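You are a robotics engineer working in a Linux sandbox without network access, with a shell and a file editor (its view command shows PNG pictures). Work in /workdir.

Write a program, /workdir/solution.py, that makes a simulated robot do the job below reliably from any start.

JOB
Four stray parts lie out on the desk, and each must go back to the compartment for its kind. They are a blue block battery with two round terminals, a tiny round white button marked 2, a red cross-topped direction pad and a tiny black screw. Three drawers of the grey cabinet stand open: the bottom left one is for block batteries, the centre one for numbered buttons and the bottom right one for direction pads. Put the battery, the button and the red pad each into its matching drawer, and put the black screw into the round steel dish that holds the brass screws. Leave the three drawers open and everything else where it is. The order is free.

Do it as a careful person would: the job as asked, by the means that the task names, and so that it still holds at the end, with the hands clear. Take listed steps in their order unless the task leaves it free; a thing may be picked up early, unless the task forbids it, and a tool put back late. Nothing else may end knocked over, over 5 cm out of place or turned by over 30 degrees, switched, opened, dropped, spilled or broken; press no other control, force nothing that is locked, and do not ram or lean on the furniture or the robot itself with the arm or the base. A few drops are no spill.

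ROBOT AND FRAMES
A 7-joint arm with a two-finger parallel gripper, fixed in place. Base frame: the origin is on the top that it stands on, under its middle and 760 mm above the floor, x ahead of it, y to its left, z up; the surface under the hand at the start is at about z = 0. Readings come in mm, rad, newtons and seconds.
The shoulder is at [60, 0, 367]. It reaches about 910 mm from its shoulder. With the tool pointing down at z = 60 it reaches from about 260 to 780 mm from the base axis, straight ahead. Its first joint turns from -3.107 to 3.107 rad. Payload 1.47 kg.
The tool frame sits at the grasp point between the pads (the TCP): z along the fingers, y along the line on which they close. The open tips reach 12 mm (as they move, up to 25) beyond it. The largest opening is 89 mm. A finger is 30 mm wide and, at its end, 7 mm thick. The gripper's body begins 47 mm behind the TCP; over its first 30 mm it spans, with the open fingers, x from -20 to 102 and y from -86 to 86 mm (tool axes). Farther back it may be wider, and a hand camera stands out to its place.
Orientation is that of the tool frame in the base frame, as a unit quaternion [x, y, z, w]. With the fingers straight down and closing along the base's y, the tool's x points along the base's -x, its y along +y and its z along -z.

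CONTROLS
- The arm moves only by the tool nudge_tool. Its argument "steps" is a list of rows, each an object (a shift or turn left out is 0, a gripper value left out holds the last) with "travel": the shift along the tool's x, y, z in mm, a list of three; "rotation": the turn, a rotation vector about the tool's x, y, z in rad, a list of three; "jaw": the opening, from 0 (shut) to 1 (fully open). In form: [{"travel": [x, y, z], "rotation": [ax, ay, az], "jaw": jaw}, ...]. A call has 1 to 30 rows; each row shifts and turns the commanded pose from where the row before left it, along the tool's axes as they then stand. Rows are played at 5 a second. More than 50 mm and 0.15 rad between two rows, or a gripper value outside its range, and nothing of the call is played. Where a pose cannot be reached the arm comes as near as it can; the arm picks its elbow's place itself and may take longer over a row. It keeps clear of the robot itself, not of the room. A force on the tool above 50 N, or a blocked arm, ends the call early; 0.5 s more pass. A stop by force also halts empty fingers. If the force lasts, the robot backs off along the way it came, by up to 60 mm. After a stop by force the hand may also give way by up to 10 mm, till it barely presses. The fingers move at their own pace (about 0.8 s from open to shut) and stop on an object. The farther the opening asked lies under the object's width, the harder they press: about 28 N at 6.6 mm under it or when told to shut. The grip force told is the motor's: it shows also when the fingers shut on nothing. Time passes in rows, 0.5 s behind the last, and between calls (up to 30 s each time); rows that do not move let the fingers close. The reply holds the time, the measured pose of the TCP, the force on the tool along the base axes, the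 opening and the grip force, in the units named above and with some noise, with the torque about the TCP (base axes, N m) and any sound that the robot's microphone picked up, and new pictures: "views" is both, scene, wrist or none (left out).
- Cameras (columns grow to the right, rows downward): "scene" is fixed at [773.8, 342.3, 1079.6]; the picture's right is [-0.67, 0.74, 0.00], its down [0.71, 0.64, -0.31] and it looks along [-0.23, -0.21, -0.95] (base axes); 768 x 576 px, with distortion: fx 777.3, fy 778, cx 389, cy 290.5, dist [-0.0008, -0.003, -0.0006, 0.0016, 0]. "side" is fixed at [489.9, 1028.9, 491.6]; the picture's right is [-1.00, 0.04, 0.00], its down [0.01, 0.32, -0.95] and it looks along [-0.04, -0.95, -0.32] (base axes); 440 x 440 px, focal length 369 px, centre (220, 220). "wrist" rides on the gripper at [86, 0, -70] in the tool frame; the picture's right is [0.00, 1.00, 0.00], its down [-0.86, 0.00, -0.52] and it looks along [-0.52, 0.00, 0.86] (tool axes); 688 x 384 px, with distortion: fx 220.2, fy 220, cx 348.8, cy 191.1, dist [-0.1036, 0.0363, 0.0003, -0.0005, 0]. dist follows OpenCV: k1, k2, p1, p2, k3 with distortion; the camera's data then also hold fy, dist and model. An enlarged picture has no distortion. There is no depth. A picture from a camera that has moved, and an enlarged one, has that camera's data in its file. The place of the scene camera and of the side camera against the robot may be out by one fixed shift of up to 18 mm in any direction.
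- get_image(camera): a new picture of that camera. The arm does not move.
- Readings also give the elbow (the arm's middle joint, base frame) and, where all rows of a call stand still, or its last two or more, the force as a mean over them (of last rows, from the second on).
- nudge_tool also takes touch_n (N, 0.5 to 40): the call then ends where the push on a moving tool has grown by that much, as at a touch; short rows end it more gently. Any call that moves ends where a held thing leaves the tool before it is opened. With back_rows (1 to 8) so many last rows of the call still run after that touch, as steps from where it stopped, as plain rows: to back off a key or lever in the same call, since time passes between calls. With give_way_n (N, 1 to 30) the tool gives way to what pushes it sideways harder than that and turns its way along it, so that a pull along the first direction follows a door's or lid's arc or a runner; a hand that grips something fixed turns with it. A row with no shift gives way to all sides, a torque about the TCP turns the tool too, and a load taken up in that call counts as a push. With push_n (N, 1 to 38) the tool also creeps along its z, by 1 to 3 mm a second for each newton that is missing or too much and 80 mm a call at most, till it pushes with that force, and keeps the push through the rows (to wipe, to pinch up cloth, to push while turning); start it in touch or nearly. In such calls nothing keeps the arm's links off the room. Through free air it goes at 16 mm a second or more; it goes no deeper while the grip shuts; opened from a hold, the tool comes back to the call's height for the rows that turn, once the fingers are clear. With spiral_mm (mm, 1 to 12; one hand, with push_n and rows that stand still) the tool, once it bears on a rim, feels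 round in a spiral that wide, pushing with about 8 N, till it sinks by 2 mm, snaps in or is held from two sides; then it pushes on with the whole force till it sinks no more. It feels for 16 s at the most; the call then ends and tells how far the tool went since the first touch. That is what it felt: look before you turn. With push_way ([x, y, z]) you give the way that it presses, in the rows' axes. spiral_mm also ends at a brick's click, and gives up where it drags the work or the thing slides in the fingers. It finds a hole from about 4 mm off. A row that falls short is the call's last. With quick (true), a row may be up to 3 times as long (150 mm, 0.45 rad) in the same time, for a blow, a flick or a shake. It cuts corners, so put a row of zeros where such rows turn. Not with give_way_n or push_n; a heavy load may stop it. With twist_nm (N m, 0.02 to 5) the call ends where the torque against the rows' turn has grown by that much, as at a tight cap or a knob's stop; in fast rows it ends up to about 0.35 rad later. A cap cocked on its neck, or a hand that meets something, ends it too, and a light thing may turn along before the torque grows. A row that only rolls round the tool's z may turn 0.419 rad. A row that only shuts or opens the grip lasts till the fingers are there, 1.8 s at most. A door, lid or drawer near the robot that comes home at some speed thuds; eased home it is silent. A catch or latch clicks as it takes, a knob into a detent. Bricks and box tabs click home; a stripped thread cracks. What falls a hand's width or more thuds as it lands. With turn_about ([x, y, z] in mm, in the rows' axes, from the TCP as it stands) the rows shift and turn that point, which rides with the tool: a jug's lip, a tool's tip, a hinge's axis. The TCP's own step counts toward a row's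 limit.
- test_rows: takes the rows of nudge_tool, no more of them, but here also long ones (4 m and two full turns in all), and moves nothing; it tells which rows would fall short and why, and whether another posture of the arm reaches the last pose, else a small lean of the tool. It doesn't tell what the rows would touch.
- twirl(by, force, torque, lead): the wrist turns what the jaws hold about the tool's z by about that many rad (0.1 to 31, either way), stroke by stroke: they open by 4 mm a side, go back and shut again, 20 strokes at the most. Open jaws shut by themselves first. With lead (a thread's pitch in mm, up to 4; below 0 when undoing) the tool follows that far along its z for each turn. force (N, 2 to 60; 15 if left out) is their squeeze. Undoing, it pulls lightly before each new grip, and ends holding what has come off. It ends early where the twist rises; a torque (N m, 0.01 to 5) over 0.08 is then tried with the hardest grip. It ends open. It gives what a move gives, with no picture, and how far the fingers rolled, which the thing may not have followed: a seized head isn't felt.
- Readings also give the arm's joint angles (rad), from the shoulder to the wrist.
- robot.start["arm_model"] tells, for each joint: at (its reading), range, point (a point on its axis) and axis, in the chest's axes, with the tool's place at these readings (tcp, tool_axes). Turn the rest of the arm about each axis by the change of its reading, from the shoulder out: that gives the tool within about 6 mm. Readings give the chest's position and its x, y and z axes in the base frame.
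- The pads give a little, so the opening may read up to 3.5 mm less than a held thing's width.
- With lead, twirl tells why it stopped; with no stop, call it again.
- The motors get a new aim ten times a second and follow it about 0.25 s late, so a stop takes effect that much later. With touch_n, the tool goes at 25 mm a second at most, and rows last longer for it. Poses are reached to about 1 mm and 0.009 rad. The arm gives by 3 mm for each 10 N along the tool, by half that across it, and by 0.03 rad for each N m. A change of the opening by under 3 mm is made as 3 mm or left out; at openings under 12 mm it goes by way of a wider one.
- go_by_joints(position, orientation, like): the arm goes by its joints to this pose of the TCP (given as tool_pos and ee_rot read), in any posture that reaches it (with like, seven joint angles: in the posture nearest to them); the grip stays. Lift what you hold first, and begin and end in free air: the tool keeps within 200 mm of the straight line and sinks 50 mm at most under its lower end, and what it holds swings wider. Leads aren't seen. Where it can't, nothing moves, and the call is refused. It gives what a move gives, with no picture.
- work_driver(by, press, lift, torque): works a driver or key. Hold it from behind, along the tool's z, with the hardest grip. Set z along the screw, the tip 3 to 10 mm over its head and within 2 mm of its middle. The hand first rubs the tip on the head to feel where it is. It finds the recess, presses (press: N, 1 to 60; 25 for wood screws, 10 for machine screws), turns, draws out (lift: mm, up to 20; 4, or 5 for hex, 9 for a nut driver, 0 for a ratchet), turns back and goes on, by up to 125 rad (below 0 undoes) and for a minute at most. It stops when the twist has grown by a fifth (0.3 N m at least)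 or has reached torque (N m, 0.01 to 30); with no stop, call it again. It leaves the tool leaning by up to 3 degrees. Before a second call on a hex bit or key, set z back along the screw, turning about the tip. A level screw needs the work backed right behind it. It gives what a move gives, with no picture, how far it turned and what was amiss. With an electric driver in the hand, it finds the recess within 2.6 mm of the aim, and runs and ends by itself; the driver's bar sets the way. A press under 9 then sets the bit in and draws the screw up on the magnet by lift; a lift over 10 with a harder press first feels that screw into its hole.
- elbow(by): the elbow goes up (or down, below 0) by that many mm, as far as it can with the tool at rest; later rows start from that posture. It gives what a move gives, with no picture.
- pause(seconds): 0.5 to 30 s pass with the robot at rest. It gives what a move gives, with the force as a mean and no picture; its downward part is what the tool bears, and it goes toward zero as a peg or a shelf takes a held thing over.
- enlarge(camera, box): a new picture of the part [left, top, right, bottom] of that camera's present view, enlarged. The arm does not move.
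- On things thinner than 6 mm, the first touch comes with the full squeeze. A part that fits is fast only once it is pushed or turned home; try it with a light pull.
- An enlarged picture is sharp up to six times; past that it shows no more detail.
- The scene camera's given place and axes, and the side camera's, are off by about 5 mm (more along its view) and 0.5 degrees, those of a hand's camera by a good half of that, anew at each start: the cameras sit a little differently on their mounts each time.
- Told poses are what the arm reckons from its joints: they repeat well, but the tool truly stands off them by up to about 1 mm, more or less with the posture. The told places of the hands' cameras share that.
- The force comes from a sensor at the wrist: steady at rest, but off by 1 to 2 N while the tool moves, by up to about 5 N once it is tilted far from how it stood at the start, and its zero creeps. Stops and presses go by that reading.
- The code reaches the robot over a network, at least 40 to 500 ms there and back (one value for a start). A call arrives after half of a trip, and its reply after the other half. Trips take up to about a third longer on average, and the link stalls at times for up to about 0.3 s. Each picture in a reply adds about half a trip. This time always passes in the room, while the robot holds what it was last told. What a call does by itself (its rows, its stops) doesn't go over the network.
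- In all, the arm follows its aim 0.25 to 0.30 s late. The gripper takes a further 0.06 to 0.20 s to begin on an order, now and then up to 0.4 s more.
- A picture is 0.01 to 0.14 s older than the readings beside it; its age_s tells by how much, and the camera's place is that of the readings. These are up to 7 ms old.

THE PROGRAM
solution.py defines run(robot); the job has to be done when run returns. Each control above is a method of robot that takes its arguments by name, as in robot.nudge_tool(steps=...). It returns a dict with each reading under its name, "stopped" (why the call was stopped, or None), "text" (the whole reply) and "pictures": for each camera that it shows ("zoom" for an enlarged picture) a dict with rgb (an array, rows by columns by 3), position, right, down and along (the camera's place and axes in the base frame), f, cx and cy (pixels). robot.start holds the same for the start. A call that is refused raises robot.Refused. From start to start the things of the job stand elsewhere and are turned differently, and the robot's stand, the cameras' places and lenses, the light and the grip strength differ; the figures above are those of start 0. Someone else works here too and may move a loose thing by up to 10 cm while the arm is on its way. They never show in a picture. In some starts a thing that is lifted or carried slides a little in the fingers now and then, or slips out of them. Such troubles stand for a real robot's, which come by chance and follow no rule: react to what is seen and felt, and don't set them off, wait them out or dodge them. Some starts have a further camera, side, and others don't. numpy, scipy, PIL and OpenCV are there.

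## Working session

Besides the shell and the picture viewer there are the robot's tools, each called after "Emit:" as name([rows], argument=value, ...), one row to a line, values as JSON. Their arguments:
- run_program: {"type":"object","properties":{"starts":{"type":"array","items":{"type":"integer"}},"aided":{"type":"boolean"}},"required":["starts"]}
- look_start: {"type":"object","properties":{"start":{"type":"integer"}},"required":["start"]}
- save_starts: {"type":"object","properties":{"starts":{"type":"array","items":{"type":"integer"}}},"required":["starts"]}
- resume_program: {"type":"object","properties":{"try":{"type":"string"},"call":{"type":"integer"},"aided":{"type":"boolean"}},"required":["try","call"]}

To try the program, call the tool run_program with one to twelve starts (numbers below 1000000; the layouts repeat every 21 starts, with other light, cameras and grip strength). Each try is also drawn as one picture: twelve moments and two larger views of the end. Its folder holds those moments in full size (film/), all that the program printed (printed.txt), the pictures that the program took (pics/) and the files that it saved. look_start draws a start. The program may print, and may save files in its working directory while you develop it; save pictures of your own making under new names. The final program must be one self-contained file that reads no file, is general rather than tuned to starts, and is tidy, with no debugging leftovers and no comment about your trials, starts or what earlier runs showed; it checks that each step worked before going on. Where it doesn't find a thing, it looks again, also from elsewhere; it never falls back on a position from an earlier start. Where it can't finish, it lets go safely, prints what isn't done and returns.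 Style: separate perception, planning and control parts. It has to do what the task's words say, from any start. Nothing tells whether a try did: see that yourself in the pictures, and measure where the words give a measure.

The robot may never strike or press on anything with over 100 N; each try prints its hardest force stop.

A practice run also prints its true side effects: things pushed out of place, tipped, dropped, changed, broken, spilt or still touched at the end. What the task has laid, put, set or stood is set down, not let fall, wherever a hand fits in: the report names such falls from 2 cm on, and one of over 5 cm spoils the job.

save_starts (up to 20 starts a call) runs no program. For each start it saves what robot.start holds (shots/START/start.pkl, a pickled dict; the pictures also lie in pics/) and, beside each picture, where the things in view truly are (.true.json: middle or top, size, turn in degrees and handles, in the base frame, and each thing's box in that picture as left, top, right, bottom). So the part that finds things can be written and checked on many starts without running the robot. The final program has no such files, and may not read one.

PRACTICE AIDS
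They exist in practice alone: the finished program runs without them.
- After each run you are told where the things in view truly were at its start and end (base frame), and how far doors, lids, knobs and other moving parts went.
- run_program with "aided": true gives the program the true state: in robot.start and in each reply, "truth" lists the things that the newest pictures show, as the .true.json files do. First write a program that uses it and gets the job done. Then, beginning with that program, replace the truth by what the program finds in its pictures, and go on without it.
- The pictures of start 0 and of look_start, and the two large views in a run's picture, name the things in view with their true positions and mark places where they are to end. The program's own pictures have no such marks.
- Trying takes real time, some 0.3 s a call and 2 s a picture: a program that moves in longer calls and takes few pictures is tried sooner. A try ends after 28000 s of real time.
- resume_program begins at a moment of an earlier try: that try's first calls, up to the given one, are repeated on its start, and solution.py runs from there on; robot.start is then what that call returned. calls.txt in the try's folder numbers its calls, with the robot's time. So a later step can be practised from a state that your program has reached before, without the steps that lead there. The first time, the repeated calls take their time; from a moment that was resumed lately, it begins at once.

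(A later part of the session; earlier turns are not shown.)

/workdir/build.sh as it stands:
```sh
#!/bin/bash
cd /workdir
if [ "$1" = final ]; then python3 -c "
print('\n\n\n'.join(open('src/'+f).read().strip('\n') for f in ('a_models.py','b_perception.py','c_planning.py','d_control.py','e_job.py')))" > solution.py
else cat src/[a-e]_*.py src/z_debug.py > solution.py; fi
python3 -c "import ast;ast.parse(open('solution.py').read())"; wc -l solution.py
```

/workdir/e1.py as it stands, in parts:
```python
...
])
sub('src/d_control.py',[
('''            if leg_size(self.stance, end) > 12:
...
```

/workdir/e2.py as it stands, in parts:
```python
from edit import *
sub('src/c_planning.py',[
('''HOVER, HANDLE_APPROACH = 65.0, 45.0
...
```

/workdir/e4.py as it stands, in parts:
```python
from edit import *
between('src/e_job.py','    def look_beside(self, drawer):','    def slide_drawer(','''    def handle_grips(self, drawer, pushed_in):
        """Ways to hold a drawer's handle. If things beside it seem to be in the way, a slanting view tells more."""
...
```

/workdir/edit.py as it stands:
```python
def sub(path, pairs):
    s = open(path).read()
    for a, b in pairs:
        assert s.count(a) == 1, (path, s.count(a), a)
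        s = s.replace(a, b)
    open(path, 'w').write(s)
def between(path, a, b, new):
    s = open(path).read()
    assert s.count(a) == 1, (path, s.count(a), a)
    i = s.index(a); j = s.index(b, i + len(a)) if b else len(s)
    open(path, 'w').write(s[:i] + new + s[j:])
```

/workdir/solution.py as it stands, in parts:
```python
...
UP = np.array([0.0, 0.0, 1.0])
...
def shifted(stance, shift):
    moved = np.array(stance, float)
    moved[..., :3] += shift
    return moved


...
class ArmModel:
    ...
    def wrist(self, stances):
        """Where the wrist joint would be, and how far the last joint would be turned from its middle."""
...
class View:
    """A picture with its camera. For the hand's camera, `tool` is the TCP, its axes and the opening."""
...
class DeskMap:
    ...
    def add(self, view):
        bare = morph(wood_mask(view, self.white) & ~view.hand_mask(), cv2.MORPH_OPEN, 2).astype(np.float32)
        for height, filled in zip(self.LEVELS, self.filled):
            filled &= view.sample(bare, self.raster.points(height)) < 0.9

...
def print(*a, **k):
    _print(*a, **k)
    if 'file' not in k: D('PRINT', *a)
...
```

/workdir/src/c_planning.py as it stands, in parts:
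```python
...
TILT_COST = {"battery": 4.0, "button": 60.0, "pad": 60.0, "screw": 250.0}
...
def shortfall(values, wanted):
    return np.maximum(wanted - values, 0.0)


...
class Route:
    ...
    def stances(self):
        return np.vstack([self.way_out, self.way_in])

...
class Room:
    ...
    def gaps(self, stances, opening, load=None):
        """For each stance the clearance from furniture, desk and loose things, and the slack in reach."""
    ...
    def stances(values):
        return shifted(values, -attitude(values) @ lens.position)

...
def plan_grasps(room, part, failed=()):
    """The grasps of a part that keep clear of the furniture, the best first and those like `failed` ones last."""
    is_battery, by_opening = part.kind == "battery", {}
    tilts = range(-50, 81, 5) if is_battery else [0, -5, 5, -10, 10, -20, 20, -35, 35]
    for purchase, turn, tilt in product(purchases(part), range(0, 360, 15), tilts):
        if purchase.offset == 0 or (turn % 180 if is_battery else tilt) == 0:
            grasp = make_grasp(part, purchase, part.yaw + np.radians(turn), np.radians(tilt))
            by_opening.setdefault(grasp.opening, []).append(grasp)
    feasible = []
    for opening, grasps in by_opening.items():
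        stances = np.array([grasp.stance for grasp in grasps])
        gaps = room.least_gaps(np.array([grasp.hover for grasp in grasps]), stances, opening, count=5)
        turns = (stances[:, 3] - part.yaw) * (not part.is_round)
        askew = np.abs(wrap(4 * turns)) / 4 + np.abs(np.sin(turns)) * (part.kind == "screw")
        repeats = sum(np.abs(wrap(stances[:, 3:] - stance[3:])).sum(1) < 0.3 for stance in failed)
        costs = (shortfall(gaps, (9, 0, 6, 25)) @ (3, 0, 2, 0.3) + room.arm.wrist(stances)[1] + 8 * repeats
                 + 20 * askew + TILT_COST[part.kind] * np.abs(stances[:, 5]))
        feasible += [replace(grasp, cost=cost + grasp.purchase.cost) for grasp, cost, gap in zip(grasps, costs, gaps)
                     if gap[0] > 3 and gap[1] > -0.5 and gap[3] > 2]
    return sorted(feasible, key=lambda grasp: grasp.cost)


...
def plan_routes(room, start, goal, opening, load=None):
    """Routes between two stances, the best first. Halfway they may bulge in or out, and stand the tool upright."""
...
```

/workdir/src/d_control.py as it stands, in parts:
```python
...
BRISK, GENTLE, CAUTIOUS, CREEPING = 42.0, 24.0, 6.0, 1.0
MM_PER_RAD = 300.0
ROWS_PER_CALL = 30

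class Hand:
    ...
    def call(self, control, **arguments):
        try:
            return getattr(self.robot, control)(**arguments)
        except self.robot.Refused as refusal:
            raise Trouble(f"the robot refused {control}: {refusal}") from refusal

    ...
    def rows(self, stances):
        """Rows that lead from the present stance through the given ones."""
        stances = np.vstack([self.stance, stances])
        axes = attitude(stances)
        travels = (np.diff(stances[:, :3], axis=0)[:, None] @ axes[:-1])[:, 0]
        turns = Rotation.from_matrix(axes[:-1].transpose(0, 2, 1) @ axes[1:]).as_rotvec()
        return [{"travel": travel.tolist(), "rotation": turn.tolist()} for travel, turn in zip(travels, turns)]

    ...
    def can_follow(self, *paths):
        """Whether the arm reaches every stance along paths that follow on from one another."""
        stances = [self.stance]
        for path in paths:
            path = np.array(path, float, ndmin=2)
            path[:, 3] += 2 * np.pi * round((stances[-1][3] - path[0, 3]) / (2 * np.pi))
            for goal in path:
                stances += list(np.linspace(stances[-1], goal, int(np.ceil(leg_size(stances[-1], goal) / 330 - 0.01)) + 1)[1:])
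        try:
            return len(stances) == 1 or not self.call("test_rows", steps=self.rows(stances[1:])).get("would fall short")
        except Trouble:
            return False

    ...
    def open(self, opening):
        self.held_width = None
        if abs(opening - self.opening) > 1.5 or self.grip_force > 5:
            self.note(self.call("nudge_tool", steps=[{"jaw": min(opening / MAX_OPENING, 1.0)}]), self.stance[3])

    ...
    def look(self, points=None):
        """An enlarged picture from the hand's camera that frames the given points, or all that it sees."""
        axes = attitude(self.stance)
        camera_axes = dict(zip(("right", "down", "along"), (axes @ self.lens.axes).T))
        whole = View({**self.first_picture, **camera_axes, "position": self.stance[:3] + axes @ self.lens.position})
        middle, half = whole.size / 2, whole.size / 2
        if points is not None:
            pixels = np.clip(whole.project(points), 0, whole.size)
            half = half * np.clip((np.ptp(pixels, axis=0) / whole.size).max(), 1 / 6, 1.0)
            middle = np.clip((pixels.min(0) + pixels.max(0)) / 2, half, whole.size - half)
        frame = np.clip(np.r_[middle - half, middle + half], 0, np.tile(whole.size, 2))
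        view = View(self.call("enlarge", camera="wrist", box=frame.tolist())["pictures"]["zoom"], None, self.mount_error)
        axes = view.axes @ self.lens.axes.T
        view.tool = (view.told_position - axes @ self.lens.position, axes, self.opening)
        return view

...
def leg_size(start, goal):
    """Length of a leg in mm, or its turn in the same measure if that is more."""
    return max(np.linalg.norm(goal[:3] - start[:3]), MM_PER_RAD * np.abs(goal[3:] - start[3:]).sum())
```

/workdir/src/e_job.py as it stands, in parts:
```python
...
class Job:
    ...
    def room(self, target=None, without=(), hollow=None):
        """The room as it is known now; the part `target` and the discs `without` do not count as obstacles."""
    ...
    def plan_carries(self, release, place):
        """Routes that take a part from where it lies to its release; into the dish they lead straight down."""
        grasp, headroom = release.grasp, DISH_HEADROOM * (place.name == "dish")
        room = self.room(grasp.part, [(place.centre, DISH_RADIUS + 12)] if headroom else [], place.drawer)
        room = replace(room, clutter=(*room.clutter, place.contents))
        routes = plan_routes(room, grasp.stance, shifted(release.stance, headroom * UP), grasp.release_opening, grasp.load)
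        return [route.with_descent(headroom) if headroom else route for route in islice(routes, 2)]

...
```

```bash
cd /workdir && sed -n 330,650p src/b_perception.py; cat src/z_debug.py
```

```text
def blobs(mask, smallest, largest):
    """Connected regions of a mask within a range of pixel counts, as (pixels, mask of the region)."""
    count, labels, stats, _ = cv2.connectedComponentsWithStats(mask.astype(np.uint8))
    for label in range(1, count):
        if smallest <= stats[label, cv2.CC_STAT_AREA] <= largest:
            region = labels == label
            yield np.argwhere(region)[:, ::-1], region


def likeness(measured, low, high):
    """1 within a range, falling off outside of it."""
    return float(np.exp(-(np.log(max(measured, 1e-3) / np.clip(measured, low, high)) / 0.25) ** 2))


def surroundings(view, region, scale):
    """The pixels from 3 to 7 mm around a region."""
    return morph(region, cv2.MORPH_DILATE, 7 / scale) & ~morph(region, cv2.MORPH_DILATE, 3 / scale) & ~view.hand_mask()


def measure_patch(view, kind, region, widths, lengths):
    """A part that covers a region of a picture; the quality tells how well its size lies within these ranges."""
    size = PART_SIZE[kind]
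    spots = view.on_level(np.argwhere(region)[:, ::-1], size[2] / 2)
    blur = np.eye(2) * view.mm_per_pixel(spots.mean(0)) ** 2 / 12
    variances, directions = np.linalg.eigh(np.cov(spots[:, :2].T, bias=True) + blur)
    width, length = np.sqrt(16 * variances)
    quality = likeness(width, *widths) * likeness(length, *lengths)
    return Part(kind, spots.mean(0), np.arctan2(directions[1, 1], directions[0, 1]), size, quality)


def measure_round_part(view, kind, region, ring, logs, is_wood):
    """A button or pad; the quality tells how well size and shade fit, and whether it lies free on the desk."""
    if kind == "pad":
        part = measure_patch(view, kind, region, (19, 28), (22, 33))
        part.quality *= np.interp(is_wood[ring].mean(), (0.15, 0.6), (0, 1))
    else:
        part = measure_patch(view, kind, region, (9, 14), (9, 19))
        part.quality *= (np.interp(is_wood[ring].mean(), (0.4, 0.9), (0, 1))
                         * np.interp(abs(np.percentile(logs[region] @ (1, 0, -1), 30)), (0.15, 0.3), (1, 0)))
    return part


def measure_screw(view, region, ring, logs, is_wood, scale):
    """The black core of a dark region, without its shadow, as a screw.

    It has to lie by itself on the wood: print and wire mesh have like marks around them, and paper is less red.
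    """
    light = logs.mean(-1)
    black, (dark, ground, bright) = np.percentile(light[region], 15), np.percentile(light[ring], (10, 50, 90))
    is_black = light <= black + 0.4 * abs(ground - black)
    core = morph(is_black & region, cv2.MORPH_CLOSE, 0.7 / scale)
    marks = cv2.connectedComponents((is_black & ring).astype(np.uint8))[0] - 1
    part = measure_patch(view, "screw", core, (2.0, 4.5 + scale), (6.5 - 2 * scale, 10 + scale))
    part.quality *= (np.interp((ground - black) / np.interp(scale, (0.3, 1.0), (1.6, 0.7)), (0.55, 1.0), (0, 1))
                     * np.interp(np.median(logs[core] @ (1, 0, -1)), (0.4, 0.7), (1, 0.3))
                     * np.interp(is_wood[ring].mean(), (0.15, 0.6), (0, 1))
                     * np.interp(np.median(logs[ring] @ (1, -2, 1)), (-0.06, -0.015), (0.5, 1))
                     * np.interp(bright - dark, (0.15, 0.5), (1, 0.7)) * np.interp(marks, (1, 4), (1, 0.4)))
    return part


def measure_battery(view, pixels, region, ring, logs, cabinet):
    """Fit the block, standing or lying, to a blue region; the quality is how well the outlines agree.

    Faces seen at a slant may mirror their surroundings, so it counts for little if they are not blue.
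    """
    spot = view.on_level(pixels.mean(0), 22.0)
    scale = float(view.mm_per_pixel(spot))
    step = max(int(0.5 / scale), 1)
    low = np.maximum(pixels.min(0) - int(25 / scale), 0)
    high = np.minimum(pixels.max(0) + int(25 / scale), view.size)
    rows, columns = np.mgrid[low[1]:high[1]:step, low[0]:high[0]:step]
    in_front = view.position + view.rays(np.stack([columns, rows], axis=-1)) * (scale * view.focal[0] - 25)
    visible = region[rows, columns] | view.sees(in_front, cabinet)

    def filled(outline):
        hull = cv2.convexHull(((outline - low) / step * 16).astype(np.int32))
        return (cv2.fillConvexPoly(np.zeros(rows.shape, np.uint8), hull, 1, shift=4) > 0) & visible

    def block(values, size):
        return Part("battery", np.r_[values[:2], size[2] / 2], values[2] / 15, size)

    def mismatch(values, size):
        part = block(values, size)
        corners, facing = view.project(part.corners()), unit(view.position - part.centre) @ yaw_matrix(part.yaw)
        whole, plain = filled(corners), filled(corners[(CORNER_SIGNS * facing > 0.4).any(1)])
        return ((blob & ~whole).sum() + 0.25 * (whole & ~blob).sum() + 0.75 * (plain & ~blob).sum()) / blob.sum()

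    blob, fits = filled(pixels), []
    length, width, height = PART_SIZE["battery"]
    rests = {(length, width, height): 0.0, (height, length, width): 0.06, (height, width, length): 0.08}
    for size, doubt in rests.items():
        x, y, _ = view.on_level(np.argwhere(blob).mean(0)[::-1] * step + low, size[2] / 2)
        starts = sorted((np.array([x, y, 15 * yaw]) for yaw in np.arange(0, np.pi, np.pi / 12)),
                        key=lambda values: mismatch(values, size))
        for start in starts[:3]:
            options = {"initial_simplex": start + 2.5 * np.eye(4, 3), "xatol": 0.2, "fatol": 0.003}
            fit = minimize(mismatch, start, (size,), method="Nelder-Mead", options=options)
            fits.append((fit.fun + doubt, block(fit.x, size)))
    error, part = min(fits, key=lambda fit: fit[0])
    blue_share = is_blue(logs[rows, columns][blob]).mean()
    blue_around = ((logs[..., 2] - logs[..., 0])[ring] > 0.45).mean()
    part.quality = float(np.interp(error, (0.12, 0.45), (1, 0)) * np.interp(blue_share, (0.5, 0.64), (0, 1))
                         * np.interp(blue_around, (0.25, 0.5), (1, 0)))
    return part


def find_parts(view, kind, white, cabinet, near=None):
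    """Things on the desk that may be a part of this kind, the likeliest first."""
    aim = view.on_level(view.size / 2, 0.0) if near is None else near
    scale = float(view.mm_per_pixel(aim))
    smallest, largest = {"battery": (200, 3000), "button": (35, 330), "pad": (200, 1000), "screw": (4, 70)}[kind]
    logs = view.logs(max(0.7, 0.5 / scale), white, 3) if kind == "battery" else view.logs(max(0.6, 0.25 / scale), white)
    is_wood, parts = wood_mask(view, white, 0.08), []
    for pixels, region in blobs(part_mask(view, logs, kind, scale), smallest / scale ** 2, largest / scale ** 2):
        spot = view.on_level(pixels.mean(0), PART_SIZE[kind][2] / 2)
        cut_off = (pixels.min(0) < 1).any() or (pixels.max(0) > view.size - 2).any()
        if cut_off or np.linalg.norm(spot[:2]) > 1000 or not view.sees(spot, cabinet):
            continue
        spot_scale = float(view.mm_per_pixel(spot))
        ring = surroundings(view, region, spot_scale)
        if not ring.any():
            continue
        if kind == "battery":
            parts.append(measure_battery(view, pixels, region, ring, logs, cabinet))
        elif kind == "screw":
            parts.append(measure_screw(view, region, ring, logs, is_wood, spot_scale))
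        else:
            parts.append(measure_round_part(view, kind, region, ring, logs, is_wood))
    return sorted((part for part in parts if part.quality > 0.25), key=lambda part: -part.quality)


def circle_evidence(view, cabinet, raster, height, radius, tolerance):
    """For each cell of a level, how much of a circle around it the picture's edges follow."""
    grid = raster.points(height)
    seen = view.sees(grid, cabinet) & ~sight_blocked(view.position, grid, STAND + np.array([[-2.0], [2.0]]))
    seen = morph(seen, cv2.MORPH_ERODE, 2).astype(np.float32)
    scale = max(view.mm_per_pixel(grid.mean((0, 1))), 0.2)
    along_y, along_x = np.gradient(view.sample(view.logs(0.6 * raster.cell / scale).mean(-1), grid), raster.cell)
    strength, direction = seen * np.tanh(np.hypot(along_x, along_y) / 0.04), np.arctan2(along_y, along_x)
    y, x = raster.cell * np.mgrid[-55:56, -55:56]
    ring = np.exp(-((np.hypot(x, y) - radius) / tolerance) ** 2)
    radial = sum(cv2.filter2D(strength * wave(2 * direction), -1, ring * wave(2 * np.arctan2(y, x)))
                 for wave in (np.cos, np.sin))
    return radial / np.maximum(cv2.filter2D(seen, -1, ring), 0.65 * ring.sum())


def find_dishes(view, cabinet, near, half_width):
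    """Places around `near` where edges run in a circle of the dish's size, as (quality, centre of the rim)."""
    raster = Raster(near, half_width, max(half_width / 250, 1.0))
    score = circle_evidence(view, cabinet, raster, DISH_RIM, DISH_RADIUS - 1.5, 3.0)
    peaks = (score > 0.42) & (score == cv2.dilate(score, disc(25 / raster.cell)))
    return sorted(zip(score[peaks], raster.points(DISH_RIM)[peaks]), key=lambda sighting: -sighting[0])


def measure_dish(view, cabinet, near, leeway):
    """From close by, where both the rim and the edge of the dish's floor fit best, as (quality, centre of the rim)."""
    raster = Raster(near, DISH_RADIUS + leeway + 8, 1.0)
    score = sum(circle_evidence(view, cabinet, raster, height, radius, 1.2)
                for height, radius in ((DISH_RIM, DISH_RADIUS), (DISH_FLOOR, DISH_FLOOR_RADIUS))) / 2
    centres = raster.points(DISH_RIM)
    allowed = np.linalg.norm((centres - near)[..., :2], axis=-1) <= leeway
    return score[allowed].max(), centres[allowed][score[allowed].argmax()]


def brass_area(view, white, rim_centre):
    """How many square mm of a dish's floor have the colour of brass."""
    grid = Raster(rim_centre, 28.0, 0.5).points(DISH_FLOOR)
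    warmth, hue = (view.sample(image, grid) for image in warmth_and_hue(view, white))
    return ((warmth > np.median(warmth) + 0.25) & (hue < 0.1)).sum() * 0.25


def floor_things(view, raster, height, usable):
    """Mask of what lies on a plain floor: whatever differs from its surroundings in light or colour."""
    logs = view.sample(view.logs(1.0), raster.points(height), border=3.0)
    _, nearest = cv2.distanceTransformWithLabels((~usable).astype(np.uint8), cv2.DIST_L2, 3,
                                                 labelType=cv2.DIST_LABEL_PIXEL)
    filled = logs[usable][nearest - 1] if usable.any() else logs
    contrast = filled - local_background(filled, 45 / raster.cell)
    tint = np.diff(filled, axis=-1)
    coloured = np.linalg.norm(tint - np.median(tint[usable], axis=0), axis=-1) > 0.25
    things = ((np.abs(contrast.mean(-1)) > 0.2) | coloured) & usable
    return morph(morph(things, cv2.MORPH_CLOSE, 2 / raster.cell), cv2.MORPH_OPEN, 1 / raster.cell)


class Clutter:
    """Loose things, given as (top height, footprint mask) and kept as distances from the footprints."""

    def __init__(self, raster, layers):
        self.raster, self.layers = raster, []
        for top, mask in layers:
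            outside, inside = (cv2.distanceTransform(side.astype(np.uint8), cv2.DIST_L2, 3) for side in (~mask, mask))
            self.layers.append((top, (np.clip(outside - inside, -200, 200) - 0.5) * raster.cell))

    def gap(self, points):
        cells = self.raster.index(points)
        return np.min([np.maximum(distance[cells], points[..., 2] - top) for top, distance in self.layers], axis=0)


class DeskMap:
    """The room that things on the desk may fill: whatever a picture shows bare desk through is empty."""
    LEVELS = (2.0, 14.0, 28.0, 50.0, 80.0, 100.0)

    def __init__(self, cabinet, white):
        self.raster, self.white = Raster(cabinet.to_base([260, 180, 0]), 640, 3.0), white
        x, y, _ = np.moveaxis(cabinet.to_local(self.raster.points(0.0)), -1, 0)
        at_cabinet = (x < DRAWER_FRONT + HANDLE_DEPTH + 4) & (np.abs(y) < CABINET_HALF + 4)
        self.filled = [~at_cabinet for _ in self.LEVELS[1:]]

    def add(self, view):
        bare = morph(wood_mask(view, self.white) & ~view.hand_mask(), cv2.MORPH_OPEN, 2).astype(np.float32)
        for height, filled in zip(self.LEVELS, self.filled):
            filled &= view.sample(bare, self.raster.points(height)) < 0.9

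    def forget(self, part):
        """Clear the room of a part that has been taken away."""
        distance = np.linalg.norm(self.raster.points(0.0)[..., :2] - part.centre[:2], axis=-1)
        for filled in self.filled:
            filled &= distance > part.radius + 3

    def clutter(self, parts=(), without=()):
        """The map as obstacles, with known parts added and with discs, as (centre, radius), left out."""
        grid, layers = self.raster.points(0.0), []

        def around(centre, radius):
            return np.linalg.norm(grid[..., :2] - centre[:2], axis=-1) < radius

        support = ~np.any([np.zeros(grid.shape[:2], bool)] + [around(*spot) for spot in without], axis=0)
        for top, filled in zip(self.LEVELS[1:], self.filled):
            layers.append((top, morph(filled & support, cv2.MORPH_OPEN, 1)))
            support = morph(layers[-1][1], cv2.MORPH_DILATE, 1)
        layers += [(part.size[2] + 4, around(part.centre, part.radius + 1)) for part in parts]
        return Clutter(self.raster, layers)


@dataclass
class Snapshot:
    """A view, with the stance it was taken from and the points it frames, so that it can be taken again."""
    view: View
    stance: np.ndarray
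    frame: np.ndarray


@dataclass
class Place:
    """A level floor to set a part down on, within `half` of its centre, and what already lies there.

    `floor` marks its cells in the raster of the contents, and `snapshots` show it before the part came.
    """
    name: str
    centre: np.ndarray
    yaw: float
    half: np.ndarray
    contents: Clutter
    floor: np.ndarray = None
    snapshots: list = None
    drawer: tuple = None

    def spot(self, local):
        return np.c_[local, np.zeros(len(local))] @ yaw_matrix(self.yaw).T + self.centre


def drawer_place(snapshot, cabinet, kind):
    """What lies in a drawer is taken to be as tall as the kind of part that it is for."""
    drawer, view = DRAWER_OF[kind], snapshot.view
    low, high = cabinet.inside(drawer)
    centre, half = cabinet.to_base(np.r_[(low + high)[:2] / 2, low[2]]), (high - low)[:2] / 2
    raster = Raster(centre, 150, 0.75)
    grid = raster.points(centre[2])
    floor = (np.abs((grid - centre) @ cabinet.axes)[..., :2] < half - 4).all(-1)
    floor[floor] = view.sees(grid[floor], cabinet, drawer)
    floor = morph(floor, cv2.MORPH_ERODE, 3)
    things = floor_things(view, raster, centre[2], floor)
    contents = Clutter(raster, [(centre[2] + PART_SIZE[kind][2] + (4 if kind == "battery" else 0), things)])
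    return Place("drawer", centre, cabinet.yaw, half - 10, contents, floor, [snapshot], drawer)


def dish_place(snapshot, rim_centre):
    centre = np.r_[rim_centre[:2], DISH_FLOOR]
    raster = Raster(centre, 120, 0.5)
    grid = raster.points(DISH_FLOOR)
    radius = np.linalg.norm(grid - centre, axis=-1)
    screws = floor_things(snapshot.view, raster, DISH_FLOOR, radius < DISH_FLOOR_RADIUS - 6)
    wall = (radius > DISH_FLOOR_RADIUS - 4) & (radius < DISH_RADIUS + 1)
    contents = Clutter(raster, [(DISH_FLOOR + 3, screws), (DISH_RIM, wall)])
    return Place("dish", centre, 0.0, np.full(2, 18.0), contents, radius < DISH_FLOOR_RADIUS, [snapshot])


def open_place(clutter, cabinet):
    """A bare stretch of the desk before the cabinet."""
    local = np.array(list(product(range(190, 281, 10), range(-120, 161, 10), [0.0])))
    spots = cabinet.to_base(local)
    elbow_room = np.minimum(clutter.gap(spots), 70.0) - 0.1 * np.linalg.norm(local - [210, 0, 0], axis=1)
    return Place("desk", spots[elbow_room.argmax()], cabinet.yaw, np.full(2, 10.0), clutter)


def newcomer_area(place, earlier, view, kind):
    """Area of the largest patch of a place's floor that has come to look like a kind of part; shadows do not."""
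    raster, floor = place.contents.raster, place.floor
    grid = raster.points(place.centre[2])

    def resemblance(picture):
        red, green, blue = np.moveaxis(picture.sample(picture.logs(1.0), grid), -1, 0)
        if kind in ("battery", "pad"):
            tint = blue - red if kind == "battery" else red - green
            return tint - np.median(tint[floor])
        operation = cv2.MORPH_TOPHAT if kind == "button" else cv2.MORPH_BLACKHAT
        return cv2.morphologyEx(green, operation, disc(0.9 * PART_SIZE[kind][1] / raster.cell))

    before = cv2.dilate(resemblance(earlier), disc(1.0 / raster.cell))
    changed = morph((resemblance(view) - before > 0.2) & floor & view.sees(grid), cv2.MORPH_CLOSE, 1.5 / raster.cell)
    return max((len(pixels) for pixels, _ in blobs(changed, 1, np.inf)), default=0) * raster.cell ** 2

# ---------------- debug harness
import pickle, time, sys, traceback
np.set_printoptions(suppress=True, precision=1, linewidth=220)
LOG = []; TRUE = []
def D(*a):
    with open('log.txt', 'a') as f: print(*a, file=f)
_look = Hand.look
def look(self, points=None):
    v = _look(self, points)
    names = [f.name for f in traceback.extract_stack()[-6:-1] if f.name not in ('look', 'look_at', 'w', 'run', '_run', 'front_view')]
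    LOG.append(dict(tag=names[-1], view=dict(v.__dict__), stance=self.stance.copy(), cab=JOB.cabinet and (JOB.cabinet.origin, JOB.cabinet.yaw, JOB.cabinet.pushed_in)))
    D('LOOK', len(LOG) - 1, names[-1], 'f %.0f' % v.focal[0], 'eye', (JOB.cabinet.to_local(v.position) if JOB.cabinet else v.position).round(), np.degrees(self.stance[3:]).round())
    return v
Hand.look = look
def short(r):
    if isinstance(r, Part): return 'Part(%s %s yaw %.0f h %.0f q %.2f)' % (r.kind, r.centre[:2], np.degrees(r.yaw) % 180, r.size[2], r.quality)
    if isinstance(r, Cabinet): return 'Cab(%s %.2f)' % (r.origin[:2], np.degrees(r.yaw))
    if isinstance(r, Release): return 'Rel(b%.0f o%.0f w %.0f gtilt %.0f gcost %.0f at %s %s drop %.0f h %.0f sink %.0f cost %.0f)' % (r.grasp.purchase.bite, r.grasp.purchase.offset, r.grasp.width, np.degrees(r.grasp.stance[5]), r.grasp.cost, JOB.cabinet.to_local(r.grasp.load.posed(r.stance)[0]).round(), np.degrees(r.stance[3:] - [JOB.cabinet.yaw, 0, 0]).round(), r.drop, r.height, r.sink, r.cost)
    if isinstance(r, Route): return 'Route(%s)' % [JOB.cabinet.to_local(s[:3]).round().astype(int).tolist() for s in r.stances]
    if isinstance(r, Place): return 'Place(%s)' % r.centre
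    if isinstance(r, (list, tuple)): return '[' + ', '.join(short(x) for x in r[:4]) + ']'
    if isinstance(r, float): return '%.2f' % r
    return str(r)[:80]
def wrapit(owner, name, skip_empty=False):
    f = owner[name] if isinstance(owner, dict) else getattr(owner, name)
    def w(*a, **k):
        t = time.process_time(); r = f(*a, **k)
        if not (skip_empty and not r): D('  ', name, short(r), '%.1fs' % (time.process_time() - t))
        return r
    if isinstance(owner, dict): owner[name] = w
    else: setattr(owner, name, w)
for n in ('guess_cabinet', 'fit_cabinet', 'measure_mount_error', 'measure_push', 'measure_dish', 'brass_area', 'newcomer_area', 'measure_white'): wrapit(globals(), n)
for n in ('find_parts', 'find_dishes'): wrapit(globals(), n, True)
for n in ('plan_transfer', 'look_again', 'straighten'): wrapit(Job, n)
class Spy:
    def __init__(s, r): s.r = r; s.start = r.start; s.Refused = r.Refused
    def __getattr__(s, n):
        def call(**k):
            try: r = getattr(s.r, n)(**k)
            except s.Refused as e: D('    REFUSED', n, e); raise
            for t in r.get('truth') or []: TRUE.append((len(LOG), t))
            s.n = s.__dict__.get('n', 0) + 1
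            if n == 'test_rows':
                if r.get('would fall short'): D('    test_rows', len(k['steps']), str(r['would fall short'])[:300])
            elif n != 'enlarge':
                D('    #%d' % s.n, n[:5], len(k.get('steps', [])), k.get('touch_n', ''), (JOB.cabinet.to_local(r['tool_pos']) if JOB.cabinet else np.array(r['tool_pos'])), 'w', r['width'], 'F', np.array(r['force']), 'q', np.array(r['joint angles']), (r['stopped'] or '')[:90], r.get('sound') or '')
            return r
        return call
_run = run
_init = Job.__init__
def init(self, robot):
    global JOB
    JOB = self; _init(self, robot)
Job.__init__ = init
_print = print
def print(*a, **k):
    _print(*a, **k)
    if 'file' not in k: D('PRINT', *a)
def run(robot):
    try: _run(Spy(robot))
    except Exception: _print(traceback.format_exc()[-1500:])
    finally:
        pickle.dump(dict(log=LOG, true=TRUE, white=JOB.white, mount=JOB.hand.mount_error, cab=JOB.cabinet and (JOB.cabinet.origin, JOB.cabinet.yaw), desk=JOB.desk and JOB.desk.filled), open('L.pkl', 'wb'))
        _print('cpu %.0f' % time.process_time())
```

```bash
cd /workdir && cp -r src src_bak3 && python3 - <<'E'
from edit import sub
sub('src/c_planning.py', [("""        costs = (shortfall(gaps, (9, 0, 6, 25)) @ (3, 0, 2, 0.3) + room.arm.wrist(stances)[1] + 8 * repeats
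                 + 20 * askew + TILT_COST[part.kind] * np.abs(stances[:, 5]))
""", """        costs = (shortfall(gaps, (9, 0, 6, 25)) @ (3, 0, 2, 0.3) + shortfall(gaps[:, 2], -3) + 8 * repeats
                 + room.arm.wrist(stances)[1] + 20 * askew + TILT_COST[part.kind] * np.abs(stances[:, 5]))
""")])
sub('src/d_control.py', [("""                stances += list(np.linspace(stances[-1], goal, int(np.ceil(leg_size(stances[-1], goal) / 330 - 0.01)) + 1)[1:])
        try:
            return len(stances) == 1 or not self.call("test_rows", steps=self.rows(stances[1:])).get("would fall short")
""", """                pieces = int(np.ceil(leg_size(stances[-1], goal) / TEST_ROW - 0.01))
                stances += list(np.linspace(stances[-1], goal, pieces + 1)[1:])
        if len(stances) == 1:
            return True
        try:
            return not self.call("test_rows", steps=self.rows(stances[1:])).get("would fall short")
"""), ("""MM_PER_RAD = 300.0
""", """TEST_ROW, MM_PER_RAD = 330.0, 300.0
"""), ("""        view = View(self.call("enlarge", camera="wrist", box=frame.tolist())["pictures"]["zoom"], None, self.mount_error)
""", """        picture = self.call("enlarge", camera="wrist", box=frame.tolist())["pictures"]["zoom"]
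        view = View(picture, None, self.mount_error)
""")])
sub('src/e_job.py', [("""        routes = plan_routes(room, grasp.stance, shifted(release.stance, headroom * UP), grasp.release_opening, grasp.load)
""", """        goal = shifted(release.stance, headroom * UP)
        routes = plan_routes(room, grasp.stance, goal, grasp.release_opening, grasp.load)
""")])
E
./build.sh final; awk 'length>120{print FILENAME": "FNR": "length}' solution.py
python3 - <<'E'
import ast,re
s=open('/workdir/solution.py').read()
t=ast.parse(s)
names=set()
for n in ast.walk(t):
    if isinstance(n,(ast.FunctionDef,ast.ClassDef)): names.add(n.name)
    elif isinstance(n,ast.Name) and isinstance(n.ctx,ast.Store): names.add(n.id)
    elif isinstance(n,ast.alias): names.add(n.asname or n.name)
    elif isinstance(n,ast.arg): names.add(n.arg)
    elif isinstance(n,ast.Attribute) and isinstance(n.ctx,ast.Store): names.add(n.attr)
for n in sorted(names):
    if len(re.findall(r'\b'+n+r'\b',s))<2: print('unused?',n)
# unused locals
for f in ast.walk(t):
    if isinstance(f,ast.FunctionDef):
        st={n.id for n in ast.walk(f) if isinstance(n,ast.Name) and isinstance(n.ctx,ast.Store)}|{a.arg for a in f.args.args}
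        ld={n.id for n in ast.walk(f) if isinstance(n,ast.Name) and isinstance(n.ctx,ast.Load)}
        u=st-ld-{'_','self'}
        if u: print(f.name,u)
E
./build.sh
```

```text
2099 solution.py
add {'filled'}
forget {'filled'}
2158 solution.py
```

Emit:
run_program(starts=[59,53,55,79,42,43])

```text
start 59: the program ran to its end; ended at 415 s after 184 calls; force stops 0; side effects: none; picture: runs/025_start59/film.png
truly, at the start (base frame, mm): block battery middle [721.0, -173.0, 24.0], turned 85.0 degrees; bottom left spares cabinet drawer inside top [701.0, -472.0, 12.0], turned 180.0 degrees; face button middle [528.0, -194.0, 5.0], turned -7.0 degrees; middle middle spares cabinet drawer inside top [585.0, -472.0, 89.0], turned 180.0 degrees; red direction pad middle [336.0, -270.0, 4.0], turned -63.0 degrees; bottom right spares cabinet drawer inside top [469.0, -472.0, 12.0], turned 180.0 degrees; screw dish middle [212.0, -120.0, 12.0], turned 110.0 degrees; black spare shell middle [530.0, -577.0, 620.0], turned 180.0 degrees; face button middle [607.0, -432.0, 94.0], turned 180.0 degrees; middle middle spares cabinet drawer middle [585.0, -470.0, 107.0], slid to 120.0 (shut 0.0, open 125.0)
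truly, at the end (base frame, mm): block battery middle [691.0, -421.0, 36.0], turned 17.0 degrees; bottom left spares cabinet drawer inside top [701.0, -472.0, 12.0], turned 180.0 degrees; face button middle [587.0, -440.0, 94.0], turned 111.0 degrees; middle middle spares cabinet drawer inside top [585.0, -472.0, 89.0], turned 180.0 degrees; red direction pad middle [481.0, -470.0, 16.0], turned 142.0 degrees; bottom right spares cabinet drawer inside top [469.0, -472.0, 12.0], turned 180.0 degrees; small screw middle [210.0, -122.0, 16.0], turned 5.0 degrees; screw dish middle [212.0, -120.0, 12.0], turned 110.0 degrees; brass screw middle [223.0, -118.0, 16.0], turned 70.0 degrees; brass screw middle [206.0, -137.0, 16.0], turned 94.0 degrees; brass screw middle [218.0, -102.0, 16.0], turned -66.0 degrees; brass screw middle [199.0, -122.0, 16.0], turned 164.0 degrees; white cell pack middle [352.0, -321.0, 5.0], turned -177.0 degrees; blue pry tool middle [120.0, -341.0, 4.0], turned -173.0 degrees; blue cell pack middle [356.0, -363.0, 5.0], turned 175.0 degrees; silver-faced rumble motor middle [18.0, -311.0, 12.0], turned 176.0 degrees
truly, parts that move: middle middle spares cabinet drawer slides from 0 (shut) to 125 (open) mm: 120 at the start, 120 to 120 on the way, 120 at the end; bottom right spares cabinet drawer slides from 0 (shut) to 125 (open) mm: 120 at the start, 120 to 120 on the way, 120 at the end; top right spares cabinet drawer slides from 0 (shut) to 125 (open) mm: 0 at the start, 0 to 0 on the way, 0 at the end; bottom left spares cabinet drawer slides from 0 (shut) to 125 (open) mm: 120 at the start, 119.9 to 120 on the way, 119.9 at the end; top left spares cabinet drawer slides from 0 (shut) to 125 (open) mm: 0 at the start, 0 to 0 on the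 way, 0 at the end; isopropyl alcohol spray trigger turns from 0 (shut) to 20 (open) degrees: -0 at the start, -0 to -0 on the way, -0 at the end; top middle spares cabinet drawer slides from 0 (shut) to 125 (open) mm: 0 at the start, 0 to 0 on the way, 0 at the end; middle left spares cabinet drawer slides from 0 (shut) to 125 (open) mm: 0 at the start, 0 to 0 on the way, 0 at the end
battery: put away
button: the fingers closed to 0.0 mm instead of 10 mm
button: put away
pad: put away
screw: put away
all four parts are put away
cpu 83

start 53: the program ran to its end; ended at 413 s after 185 calls; force stops 0; side effects: block battery was let fall 2 cm into its place; picture: runs/025_start53/film.png
truly, at the start (base frame, mm): block battery middle [203.0, -422.0, 24.0], turned -170.0 degrees; bottom left spares cabinet drawer inside top [233.0, -829.0, 12.0], turned 135.0 degrees; face button middle [217.0, -460.0, 5.0], turned 29.0 degrees; middle middle spares cabinet drawer inside top [151.0, -747.0, 89.0], turned 135.0 degrees; red direction pad middle [139.0, -419.0, 4.0], turned 76.0 degrees; bottom right spares cabinet drawer inside top [69.0, -665.0, 12.0], turned 135.0 degrees; screw dish middle [185.0, -104.0, 12.0], turned -46.0 degrees
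truly, at the end (base frame, mm): block battery middle [230.0, -808.0, 25.0], turned -150.0 degrees; bottom left spares cabinet drawer inside top [235.0, -827.0, 12.0], turned 135.0 degrees; face button middle [176.0, -713.0, 94.0], turned 59.0 degrees; middle middle spares cabinet drawer inside top [151.0, -747.0, 89.0], turned 135.0 degrees; red direction pad middle [72.0, -660.0, 16.0], turned -92.0 degrees; bottom right spares cabinet drawer inside top [69.0, -665.0, 12.0], turned 135.0 degrees; small screw middle [188.0, -103.0, 16.0], turned 24.0 degrees; screw dish middle [185.0, -104.0, 12.0], turned -46.0 degrees; brass screw middle [196.0, -96.0, 16.0], turned 8.0 degrees; brass screw middle [186.0, -123.0, 16.0], turned 138.0 degrees; brass screw middle [183.0, -86.0, 16.0], turned -62.0 degrees; brass screw middle [175.0, -109.0, 16.0], turned -112.0 degrees; pouch battery middle [-143.0, -207.0, 13.0], turned 163.0 degrees; silver-faced rumble motor middle [-136.0, -233.0, 12.0], turned 131.0 degrees; blue pry tool middle [-85.0, -326.0, 4.0], turned 142.0 degrees; grey-faced rumble motor middle [-156.0, -181.0, 12.0], turned 139.0 degrees
truly, parts that move: charge key slides from 0 (shut) to 2 (open) mm: -0 at the start, -0 to -0 on the way, -0 at the end; isopropyl alcohol spray trigger turns from 0 (shut) to 20 (open) degrees: -0 at the start, -0 to -0 on the way, -0 at the end; bottom right spares cabinet drawer slides from 0 (shut) to 125 (open) mm: 120 at the start, 120 to 120 on the way, 120 at the end; middle middle spares cabinet drawer slides from 0 (shut) to 125 (open) mm: 120 at the start, 120 to 120 on the way, 120 at the end; bottom left spares cabinet drawer slides from 0 (shut) to 125 (open) mm: 120 at the start, 120 to 122.5 on the way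, 122.5 at the end; left trigger turns from 0 (shut) to 18 (open) degrees: -0 at the start, -0 to -0 on the way, -0 at the end; top middle spares cabinet drawer slides from 0 (shut) to 125 (open) mm: 0 at the start, 0 to 0 on the way, 0 at the end; top left spares cabinet drawer slides from 0 (shut) to 125 (open) mm: 0 at the start, 0 to 0 on the way, 0 at the end
battery: put away
button: the fingers closed to 0.0 mm instead of 10 mm
button: put away
pad: put away
screw: put away
all four parts are put away
cpu 80

start 55: the program ran to its end; ended at 456 s after 196 calls; force stops 0; side effects: none; picture: runs/025_start55/film.png
truly, at the start (base frame, mm): block battery middle [665.0, 72.0, 24.0], turned 1.0 degrees; bottom left spares cabinet drawer inside top [794.0, 127.0, 12.0], turned -135.0 degrees; face button middle [501.0, 163.0, 5.0], turned 170.0 degrees; middle middle spares cabinet drawer inside top [712.0, 45.0, 89.0], turned -135.0 degrees; red direction pad middle [430.0, 44.0, 4.0], turned -172.0 degrees; bottom right spares cabinet drawer inside top [630.0, -37.0, 12.0], turned -135.0 degrees; screw dish middle [301.0, 62.0, 12.0], turned -3.0 degrees; blue spare shell middle [613.0, -203.0, 620.0], turned -135.0 degrees; soda crystals tub middle [465.0, -352.0, 664.0], turned -135.0 degrees; isopropyl alcohol spray trigger middle [482.0, -330.0, 180.0], turned to -0.0 degrees (shut 0.0, open 20.0); black spare shell middle [747.0, -68.0, 620.0], turned -135.0 degrees; top right spares cabinet drawer middle [713.0, -121.0, 184.0], slid to 0.0 (shut 0.0, open 125.0); white cell pack middle [441.0, -13.0, 5.0], turned -132.0 degrees; blue cell pack middle [473.0, -40.0, 5.0], turned -140.0 degrees; charge key middle [481.0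, -221.0, 27.0], slid to -0.0 (shut 0.0, open 2.0); black cell pack middle [506.0, -67.0, 5.0], turned -129.0 degrees
truly, at the end (base frame, mm): block battery middle [749.0, 137.0, 36.0], turned 47.0 degrees; bottom left spares cabinet drawer inside top [794.0, 127.0, 12.0], turned -135.0 degrees; middle middle spares cabinet drawer inside top [712.0, 45.0, 89.0], turned -135.0 degrees; red direction pad middle [610.0, -20.0, 16.0], turned 170.0 degrees; bottom right spares cabinet drawer inside top [630.0, -37.0, 12.0], turned -135.0 degrees; small screw middle [310.0, 57.0, 16.0], turned -86.0 degrees; screw dish middle [301.0, 62.0, 12.0], turned -3.0 degrees; brass screw middle [304.0, 75.0, 16.0], turned 51.0 degrees; brass screw middle [288.0, 74.0, 16.0], turned -19.0 degrees; brass screw middle [298.0, 52.0, 16.0], turned -69.0 degrees; brass screw middle [315.0, 49.0, 16.0], turned -179.0 degrees; white cell pack middle [441.0, -13.0, 5.0], turned -132.0 degrees; blue cell pack middle [473.0, -40.0, 5.0], turned -140.0 degrees; black cell pack middle [506.0, -67.0, 5.0], turned -129.0 degrees; blue pry tool middle [291.0, -191.0, 4.0], turned -128.0 degrees; black direction pad middle [617.0, 7.0, 16.0], turned -135.0 degrees
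truly, parts that move: isopropyl alcohol spray trigger turns from 0 (shut) to 20 (open) degrees: -0 at the start, -0 to -0 on the way, -0 at the end; top right spares cabinet drawer slides from 0 (shut) to 125 (open) mm: 0 at the start, 0 to 0 on the way, 0 at the end; charge key slides from 0 (shut) to 2 (open) mm: -0 at the start, -0 to -0 on the way, -0 at the end; middle middle spares cabinet drawer slides from 0 (shut) to 125 (open) mm: 120 at the start, 120 to 120 on the way, 120 at the end; bottom right spares cabinet drawer slides from 0 (shut) to 125 (open) mm: 120 at the start, 120 to 120 on the way, 120 at the end; bottom left spares cabinet drawer slides from 0 (shut) to 125 (open) mm: 120 at the start, 120 to 120.1 on the way, 120.1 at the end; top left spares cabinet drawer slides from 0 (shut) to 125 (open) mm: 0 at the start, 0 to 0 on the way, 0 at the end; top middle spares cabinet drawer slides from 0 (shut) to 125 (open) mm: 0 at the start, 0 to 0 on the way, 0 at the end
battery: it cannot be carried straight from where it lies
battery: put away
button: put away
pad: put away
screw: put away
all four parts are put away
cpu 86

start 79: the program ran to its end; ended at 537 s after 234 calls; force stops 0; side effects: none; picture: runs/025_start79/film.png
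truly, at the start (base frame, mm): block battery middle [258.0, 455.0, 24.0], turned 55.0 degrees; bottom left spares cabinet drawer inside top [472.0, 401.0, 12.0], turned -90.0 degrees; face button middle [203.0, 104.0, 5.0], turned -158.0 degrees; middle middle spares cabinet drawer inside top [472.0, 285.0, 89.0], turned -90.0 degrees; red direction pad middle [254.0, 115.0, 4.0], turned 170.0 degrees; bottom right spares cabinet drawer inside top [472.0, 169.0, 12.0], turned -90.0 degrees; screw dish middle [114.0, -232.0, 12.0], turned -15.0 degrees; open ink pad middle [80.0, 420.0, 6.0], turned -90.0 degrees; rubber stamp middle [-20.0, 440.0, 39.0], turned -90.0 degrees
truly, at the end (base frame, mm): block battery middle [434.0, 378.0, 36.0], turned -90.0 degrees; bottom left spares cabinet drawer inside top [472.0, 401.0, 12.0], turned -90.0 degrees; face button middle [144.0, 114.0, 5.0], turned -148.0 degrees; middle middle spares cabinet drawer inside top [472.0, 285.0, 89.0], turned -90.0 degrees; red direction pad middle [455.0, 182.0, 20.0], turned 122.0 degrees; bottom right spares cabinet drawer inside top [472.0, 169.0, 12.0], turned -90.0 degrees; small screw middle [115.0, -233.0, 16.0], turned -62.0 degrees; screw dish middle [114.0, -232.0, 12.0], turned -15.0 degrees; brass screw middle [125.0, -248.0, 16.0], turned 169.0 degrees; brass screw middle [109.0, -242.0, 16.0], turned -81.0 degrees; brass screw middle [120.0, -220.0, 16.0], turned 39.0 degrees; brass screw middle [103.0, -218.0, 16.0], turned -31.0 degrees; grey-faced rumble motor middle [288.0, -332.0, 12.0], turned -86.0 degrees; right motor lead middle [301.0, -346.0, 32.0]; pouch battery middle [297.0, -305.0, 13.0], turned -62.0 degrees; black precision screwdriver middle [247.0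, -387.0, 9.0], turned 161.0 degrees
truly, parts that move: middle middle spares cabinet drawer slides from 0 (shut) to 125 (open) mm: 120 at the start, 120 to 120 on the way, 120 at the end; bottom left spares cabinet drawer slides from 0 (shut) to 125 (open) mm: 120 at the start, 120 to 120 on the way, 120 at the end; top right spares cabinet drawer slides from 0 (shut) to 125 (open) mm: 0 at the start, 0 to 0 on the way, 0 at the end; top middle spares cabinet drawer slides from 0 (shut) to 125 (open) mm: 0 at the start, 0 to 0 on the way, 0 at the end; middle right spares cabinet drawer slides from 0 (shut) to 125 (open) mm: 0 at the start, 0 to 0 on the way, 0 at the end; bottom right spares cabinet drawer slides from 0 (shut) to 125 (open) mm: 120 at the start, 120 to 120 on the way, 120 at the end; top left spares cabinet drawer slides from 0 (shut) to 125 (open) mm: 0 at the start, 0 to 0 on the way, 0 at the end; isopropyl alcohol spray trigger turns from 0 (shut) to 20 (open) degrees: -0 at the start, -0 to -0 on the way, -0 at the end
battery: put away
button: the fingers closed to 0.0 mm instead of 10 mm
button: it cannot be carried straight from where it lies
button: it cannot be carried straight from where it lies
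button: it cannot be carried straight from where it lies
button: it cannot be carried straight from where it lies
button: it cannot be carried straight from where it lies
pad: put away
screw: put away
not done: button
cpu 100

start 42: the program ran to its end; ended at 470 s after 183 calls; force stops 0; side effects: block battery was let fall 3 cm into its place; picture: runs/025_start42/film.png
truly, at the start (base frame, mm): block battery middle [570.0, 398.0, 24.0], turned 11.0 degrees; bottom left spares cabinet drawer inside top [864.0, 198.0, 12.0], turned -135.0 degrees; face button middle [454.0, 144.0, 5.0], turned 61.0 degrees; middle middle spares cabinet drawer inside top [782.0, 116.0, 89.0], turned -135.0 degrees; red direction pad middle [591.0, 93.0, 4.0], turned -26.0 degrees; bottom right spares cabinet drawer inside top [700.0, 34.0, 12.0], turned -135.0 degrees; screw dish middle [245.0, 188.0, 12.0], turned 125.0 degrees
truly, at the end (base frame, mm): block battery middle [841.0, 216.0, 20.0], turned -119.0 degrees; bottom left spares cabinet drawer inside top [864.0, 198.0, 12.0], turned -135.0 degrees; face button middle [751.0, 145.0, 94.0], turned 78.0 degrees; middle middle spares cabinet drawer inside top [782.0, 116.0, 89.0], turned -135.0 degrees; red direction pad middle [677.0, 42.0, 16.0], turned -75.0 degrees; bottom right spares cabinet drawer inside top [700.0, 34.0, 12.0], turned -135.0 degrees; small screw middle [245.0, 182.0, 16.0], turned -159.0 degrees; screw dish middle [245.0, 188.0, 12.0], turned 125.0 degrees; brass screw middle [232.0, 182.0, 16.0], turned 179.0 degrees; brass screw middle [244.0, 170.0, 16.0], turned 109.0 degrees; brass screw middle [255.0, 192.0, 16.0], turned 59.0 degrees; brass screw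 middle [246.0, 207.0, 16.0], turned -51.0 degrees; white cell pack middle [511.0, 57.0, 5.0], turned -132.0 degrees; blue pry tool middle [362.0, -121.0, 4.0], turned -128.0 degrees; repair card middle [431.0, 460.0, 0.0], turned -135.0 degrees; blue cell pack middle [544.0, 31.0, 5.0], turned -140.0 degrees
truly, parts that move: isopropyl alcohol spray trigger turns from 0 (shut) to 20 (open) degrees: -0 at the start, -0 to -0 on the way, -0 at the end; charge key slides from 0 (shut) to 2 (open) mm: -0 at the start, -0 to -0 on the way, -0 at the end; top right spares cabinet drawer slides from 0 (shut) to 125 (open) mm: 0 at the start, 0 to 0 on the way, 0 at the end; store key slides from 0 (shut) to 2 (open) mm: -0 at the start, -0 to -0 on the way, -0 at the end; bottom right spares cabinet drawer slides from 0 (shut) to 125 (open) mm: 120 at the start, 120 to 120 on the way, 120 at the end; middle middle spares cabinet drawer slides from 0 (shut) to 125 (open) mm: 120 at the start, 120 to 120 on the way, 120 at the end; bottom left spares cabinet drawer slides from 0 (shut) to 125 (open) mm: 120 at the start, 120 to 120.9 on the way, 120.9 at the end; left trigger turns from 0 (shut) to 18 (open) degrees: -0 at the start, -0 to -0 on the way, -0 at the end
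battery: put away
button: the part slipped out of the fingers
button: put away
pad: put away
screw: put away
all four parts are put away
cpu 80

start 43: the program ran to its end; ended at 431 s after 195 calls; force stops 0; side effects: none; picture: runs/025_start43/film.png
truly, at the start (base frame, mm): block battery middle [610.0, 420.0, 24.0], turned 47.0 degrees; bottom left spares cabinet drawer inside top [829.0, 162.0, 12.0], turned -135.0 degrees; face button middle [426.0, 216.0, 5.0], turned 54.0 degrees; middle middle spares cabinet drawer inside top [747.0, 80.0, 89.0], turned -135.0 degrees; red direction pad middle [489.0, 95.0, 4.0], turned 9.0 degrees; bottom right spares cabinet drawer inside top [665.0, -2.0, 12.0], turned -135.0 degrees; screw dish middle [190.0, 158.0, 12.0], turned -23.0 degrees; isopropyl alcohol spray trigger middle [517.0, -295.0, 180.0], turned to -0.0 degrees (shut 0.0, open 20.0); white cell pack middle [476.0, 22.0, 5.0], turned -132.0 degrees; blue cell pack middle [508.0, -5.0, 5.0], turned -140.0 degrees; top right spares cabinet drawer middle [749.0, -85.0, 184.0], slid to 0.0 (shut 0.0, open 125.0); black cell pack middle [541.0, -32.0, 5.0], turned -129.0 degrees; blue pry tool middle [326.0, -156.0, 4.0], turned -128.0 degrees; charge key middle [516.0, -185.0, 27.0], slid to -0.0 (shut 0.0, open 2.0)
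truly, at the end (base frame, mm): block battery middle [793.0, 163.0, 36.0], turned 142.0 degrees; bottom left spares cabinet drawer inside top [829.0, 163.0, 12.0], turned -135.0 degrees; face button middle [723.0, 104.0, 94.0], turned 113.0 degrees; middle middle spares cabinet drawer inside top [747.0, 80.0, 89.0], turned -135.0 degrees; red direction pad middle [669.0, -5.0, 16.0], turned -166.0 degrees; bottom right spares cabinet drawer inside top [665.0, -2.0, 12.0], turned -135.0 degrees; small screw middle [188.0, 168.0, 16.0], turned 117.0 degrees; screw dish middle [190.0, 158.0, 12.0], turned -23.0 degrees; brass screw middle [197.0, 170.0, 16.0], turned 31.0 degrees; brass screw middle [181.0, 174.0, 16.0], turned -39.0 degrees; brass screw middle [183.0, 150.0, 16.0], turned -89.0 degrees; brass screw middle [198.0, 141.0, 16.0], turned 161.0 degrees; white cell pack middle [476.0, 22.0, 5.0], turned -132.0 degrees; repair card middle [396.0, 424.0, 0.0], turned -135.0 degrees; blue pry tool middle [326.0, -156.0, 4.0], turned -128.0 degrees; blue cell pack middle [508.0, -5.0, 5.0], turned -140.0 degrees
truly, parts that move: isopropyl alcohol spray trigger turns from 0 (shut) to 20 (open) degrees: -0 at the start, -0 to -0 on the way, -0 at the end; top right spares cabinet drawer slides from 0 (shut) to 125 (open) mm: 0 at the start, 0 to 0 on the way, 0 at the end; charge key slides from 0 (shut) to 2 (open) mm: -0 at the start, -0 to -0 on the way, -0 at the end; bottom right spares cabinet drawer slides from 0 (shut) to 125 (open) mm: 120 at the start, 120 to 120 on the way, 120 at the end; middle middle spares cabinet drawer slides from 0 (shut) to 125 (open) mm: 120 at the start, 120 to 120 on the way, 120 at the end; bottom left spares cabinet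 drawer slides from 0 (shut) to 125 (open) mm: 120 at the start, 120 to 120.4 on the way, 120.4 at the end; top left spares cabinet drawer slides from 0 (shut) to 125 (open) mm: 0 at the start, 0 to 0 on the way, 0 at the end; left trigger turns from 0 (shut) to 18 (open) degrees: -0 at the start, -0 to -0 on the way, -0 at the end
battery: put away
button: the fingers closed to 0.0 mm instead of 10 mm
button: put away
pad: put away
screw: put away
all four parts are put away
cpu 88
```

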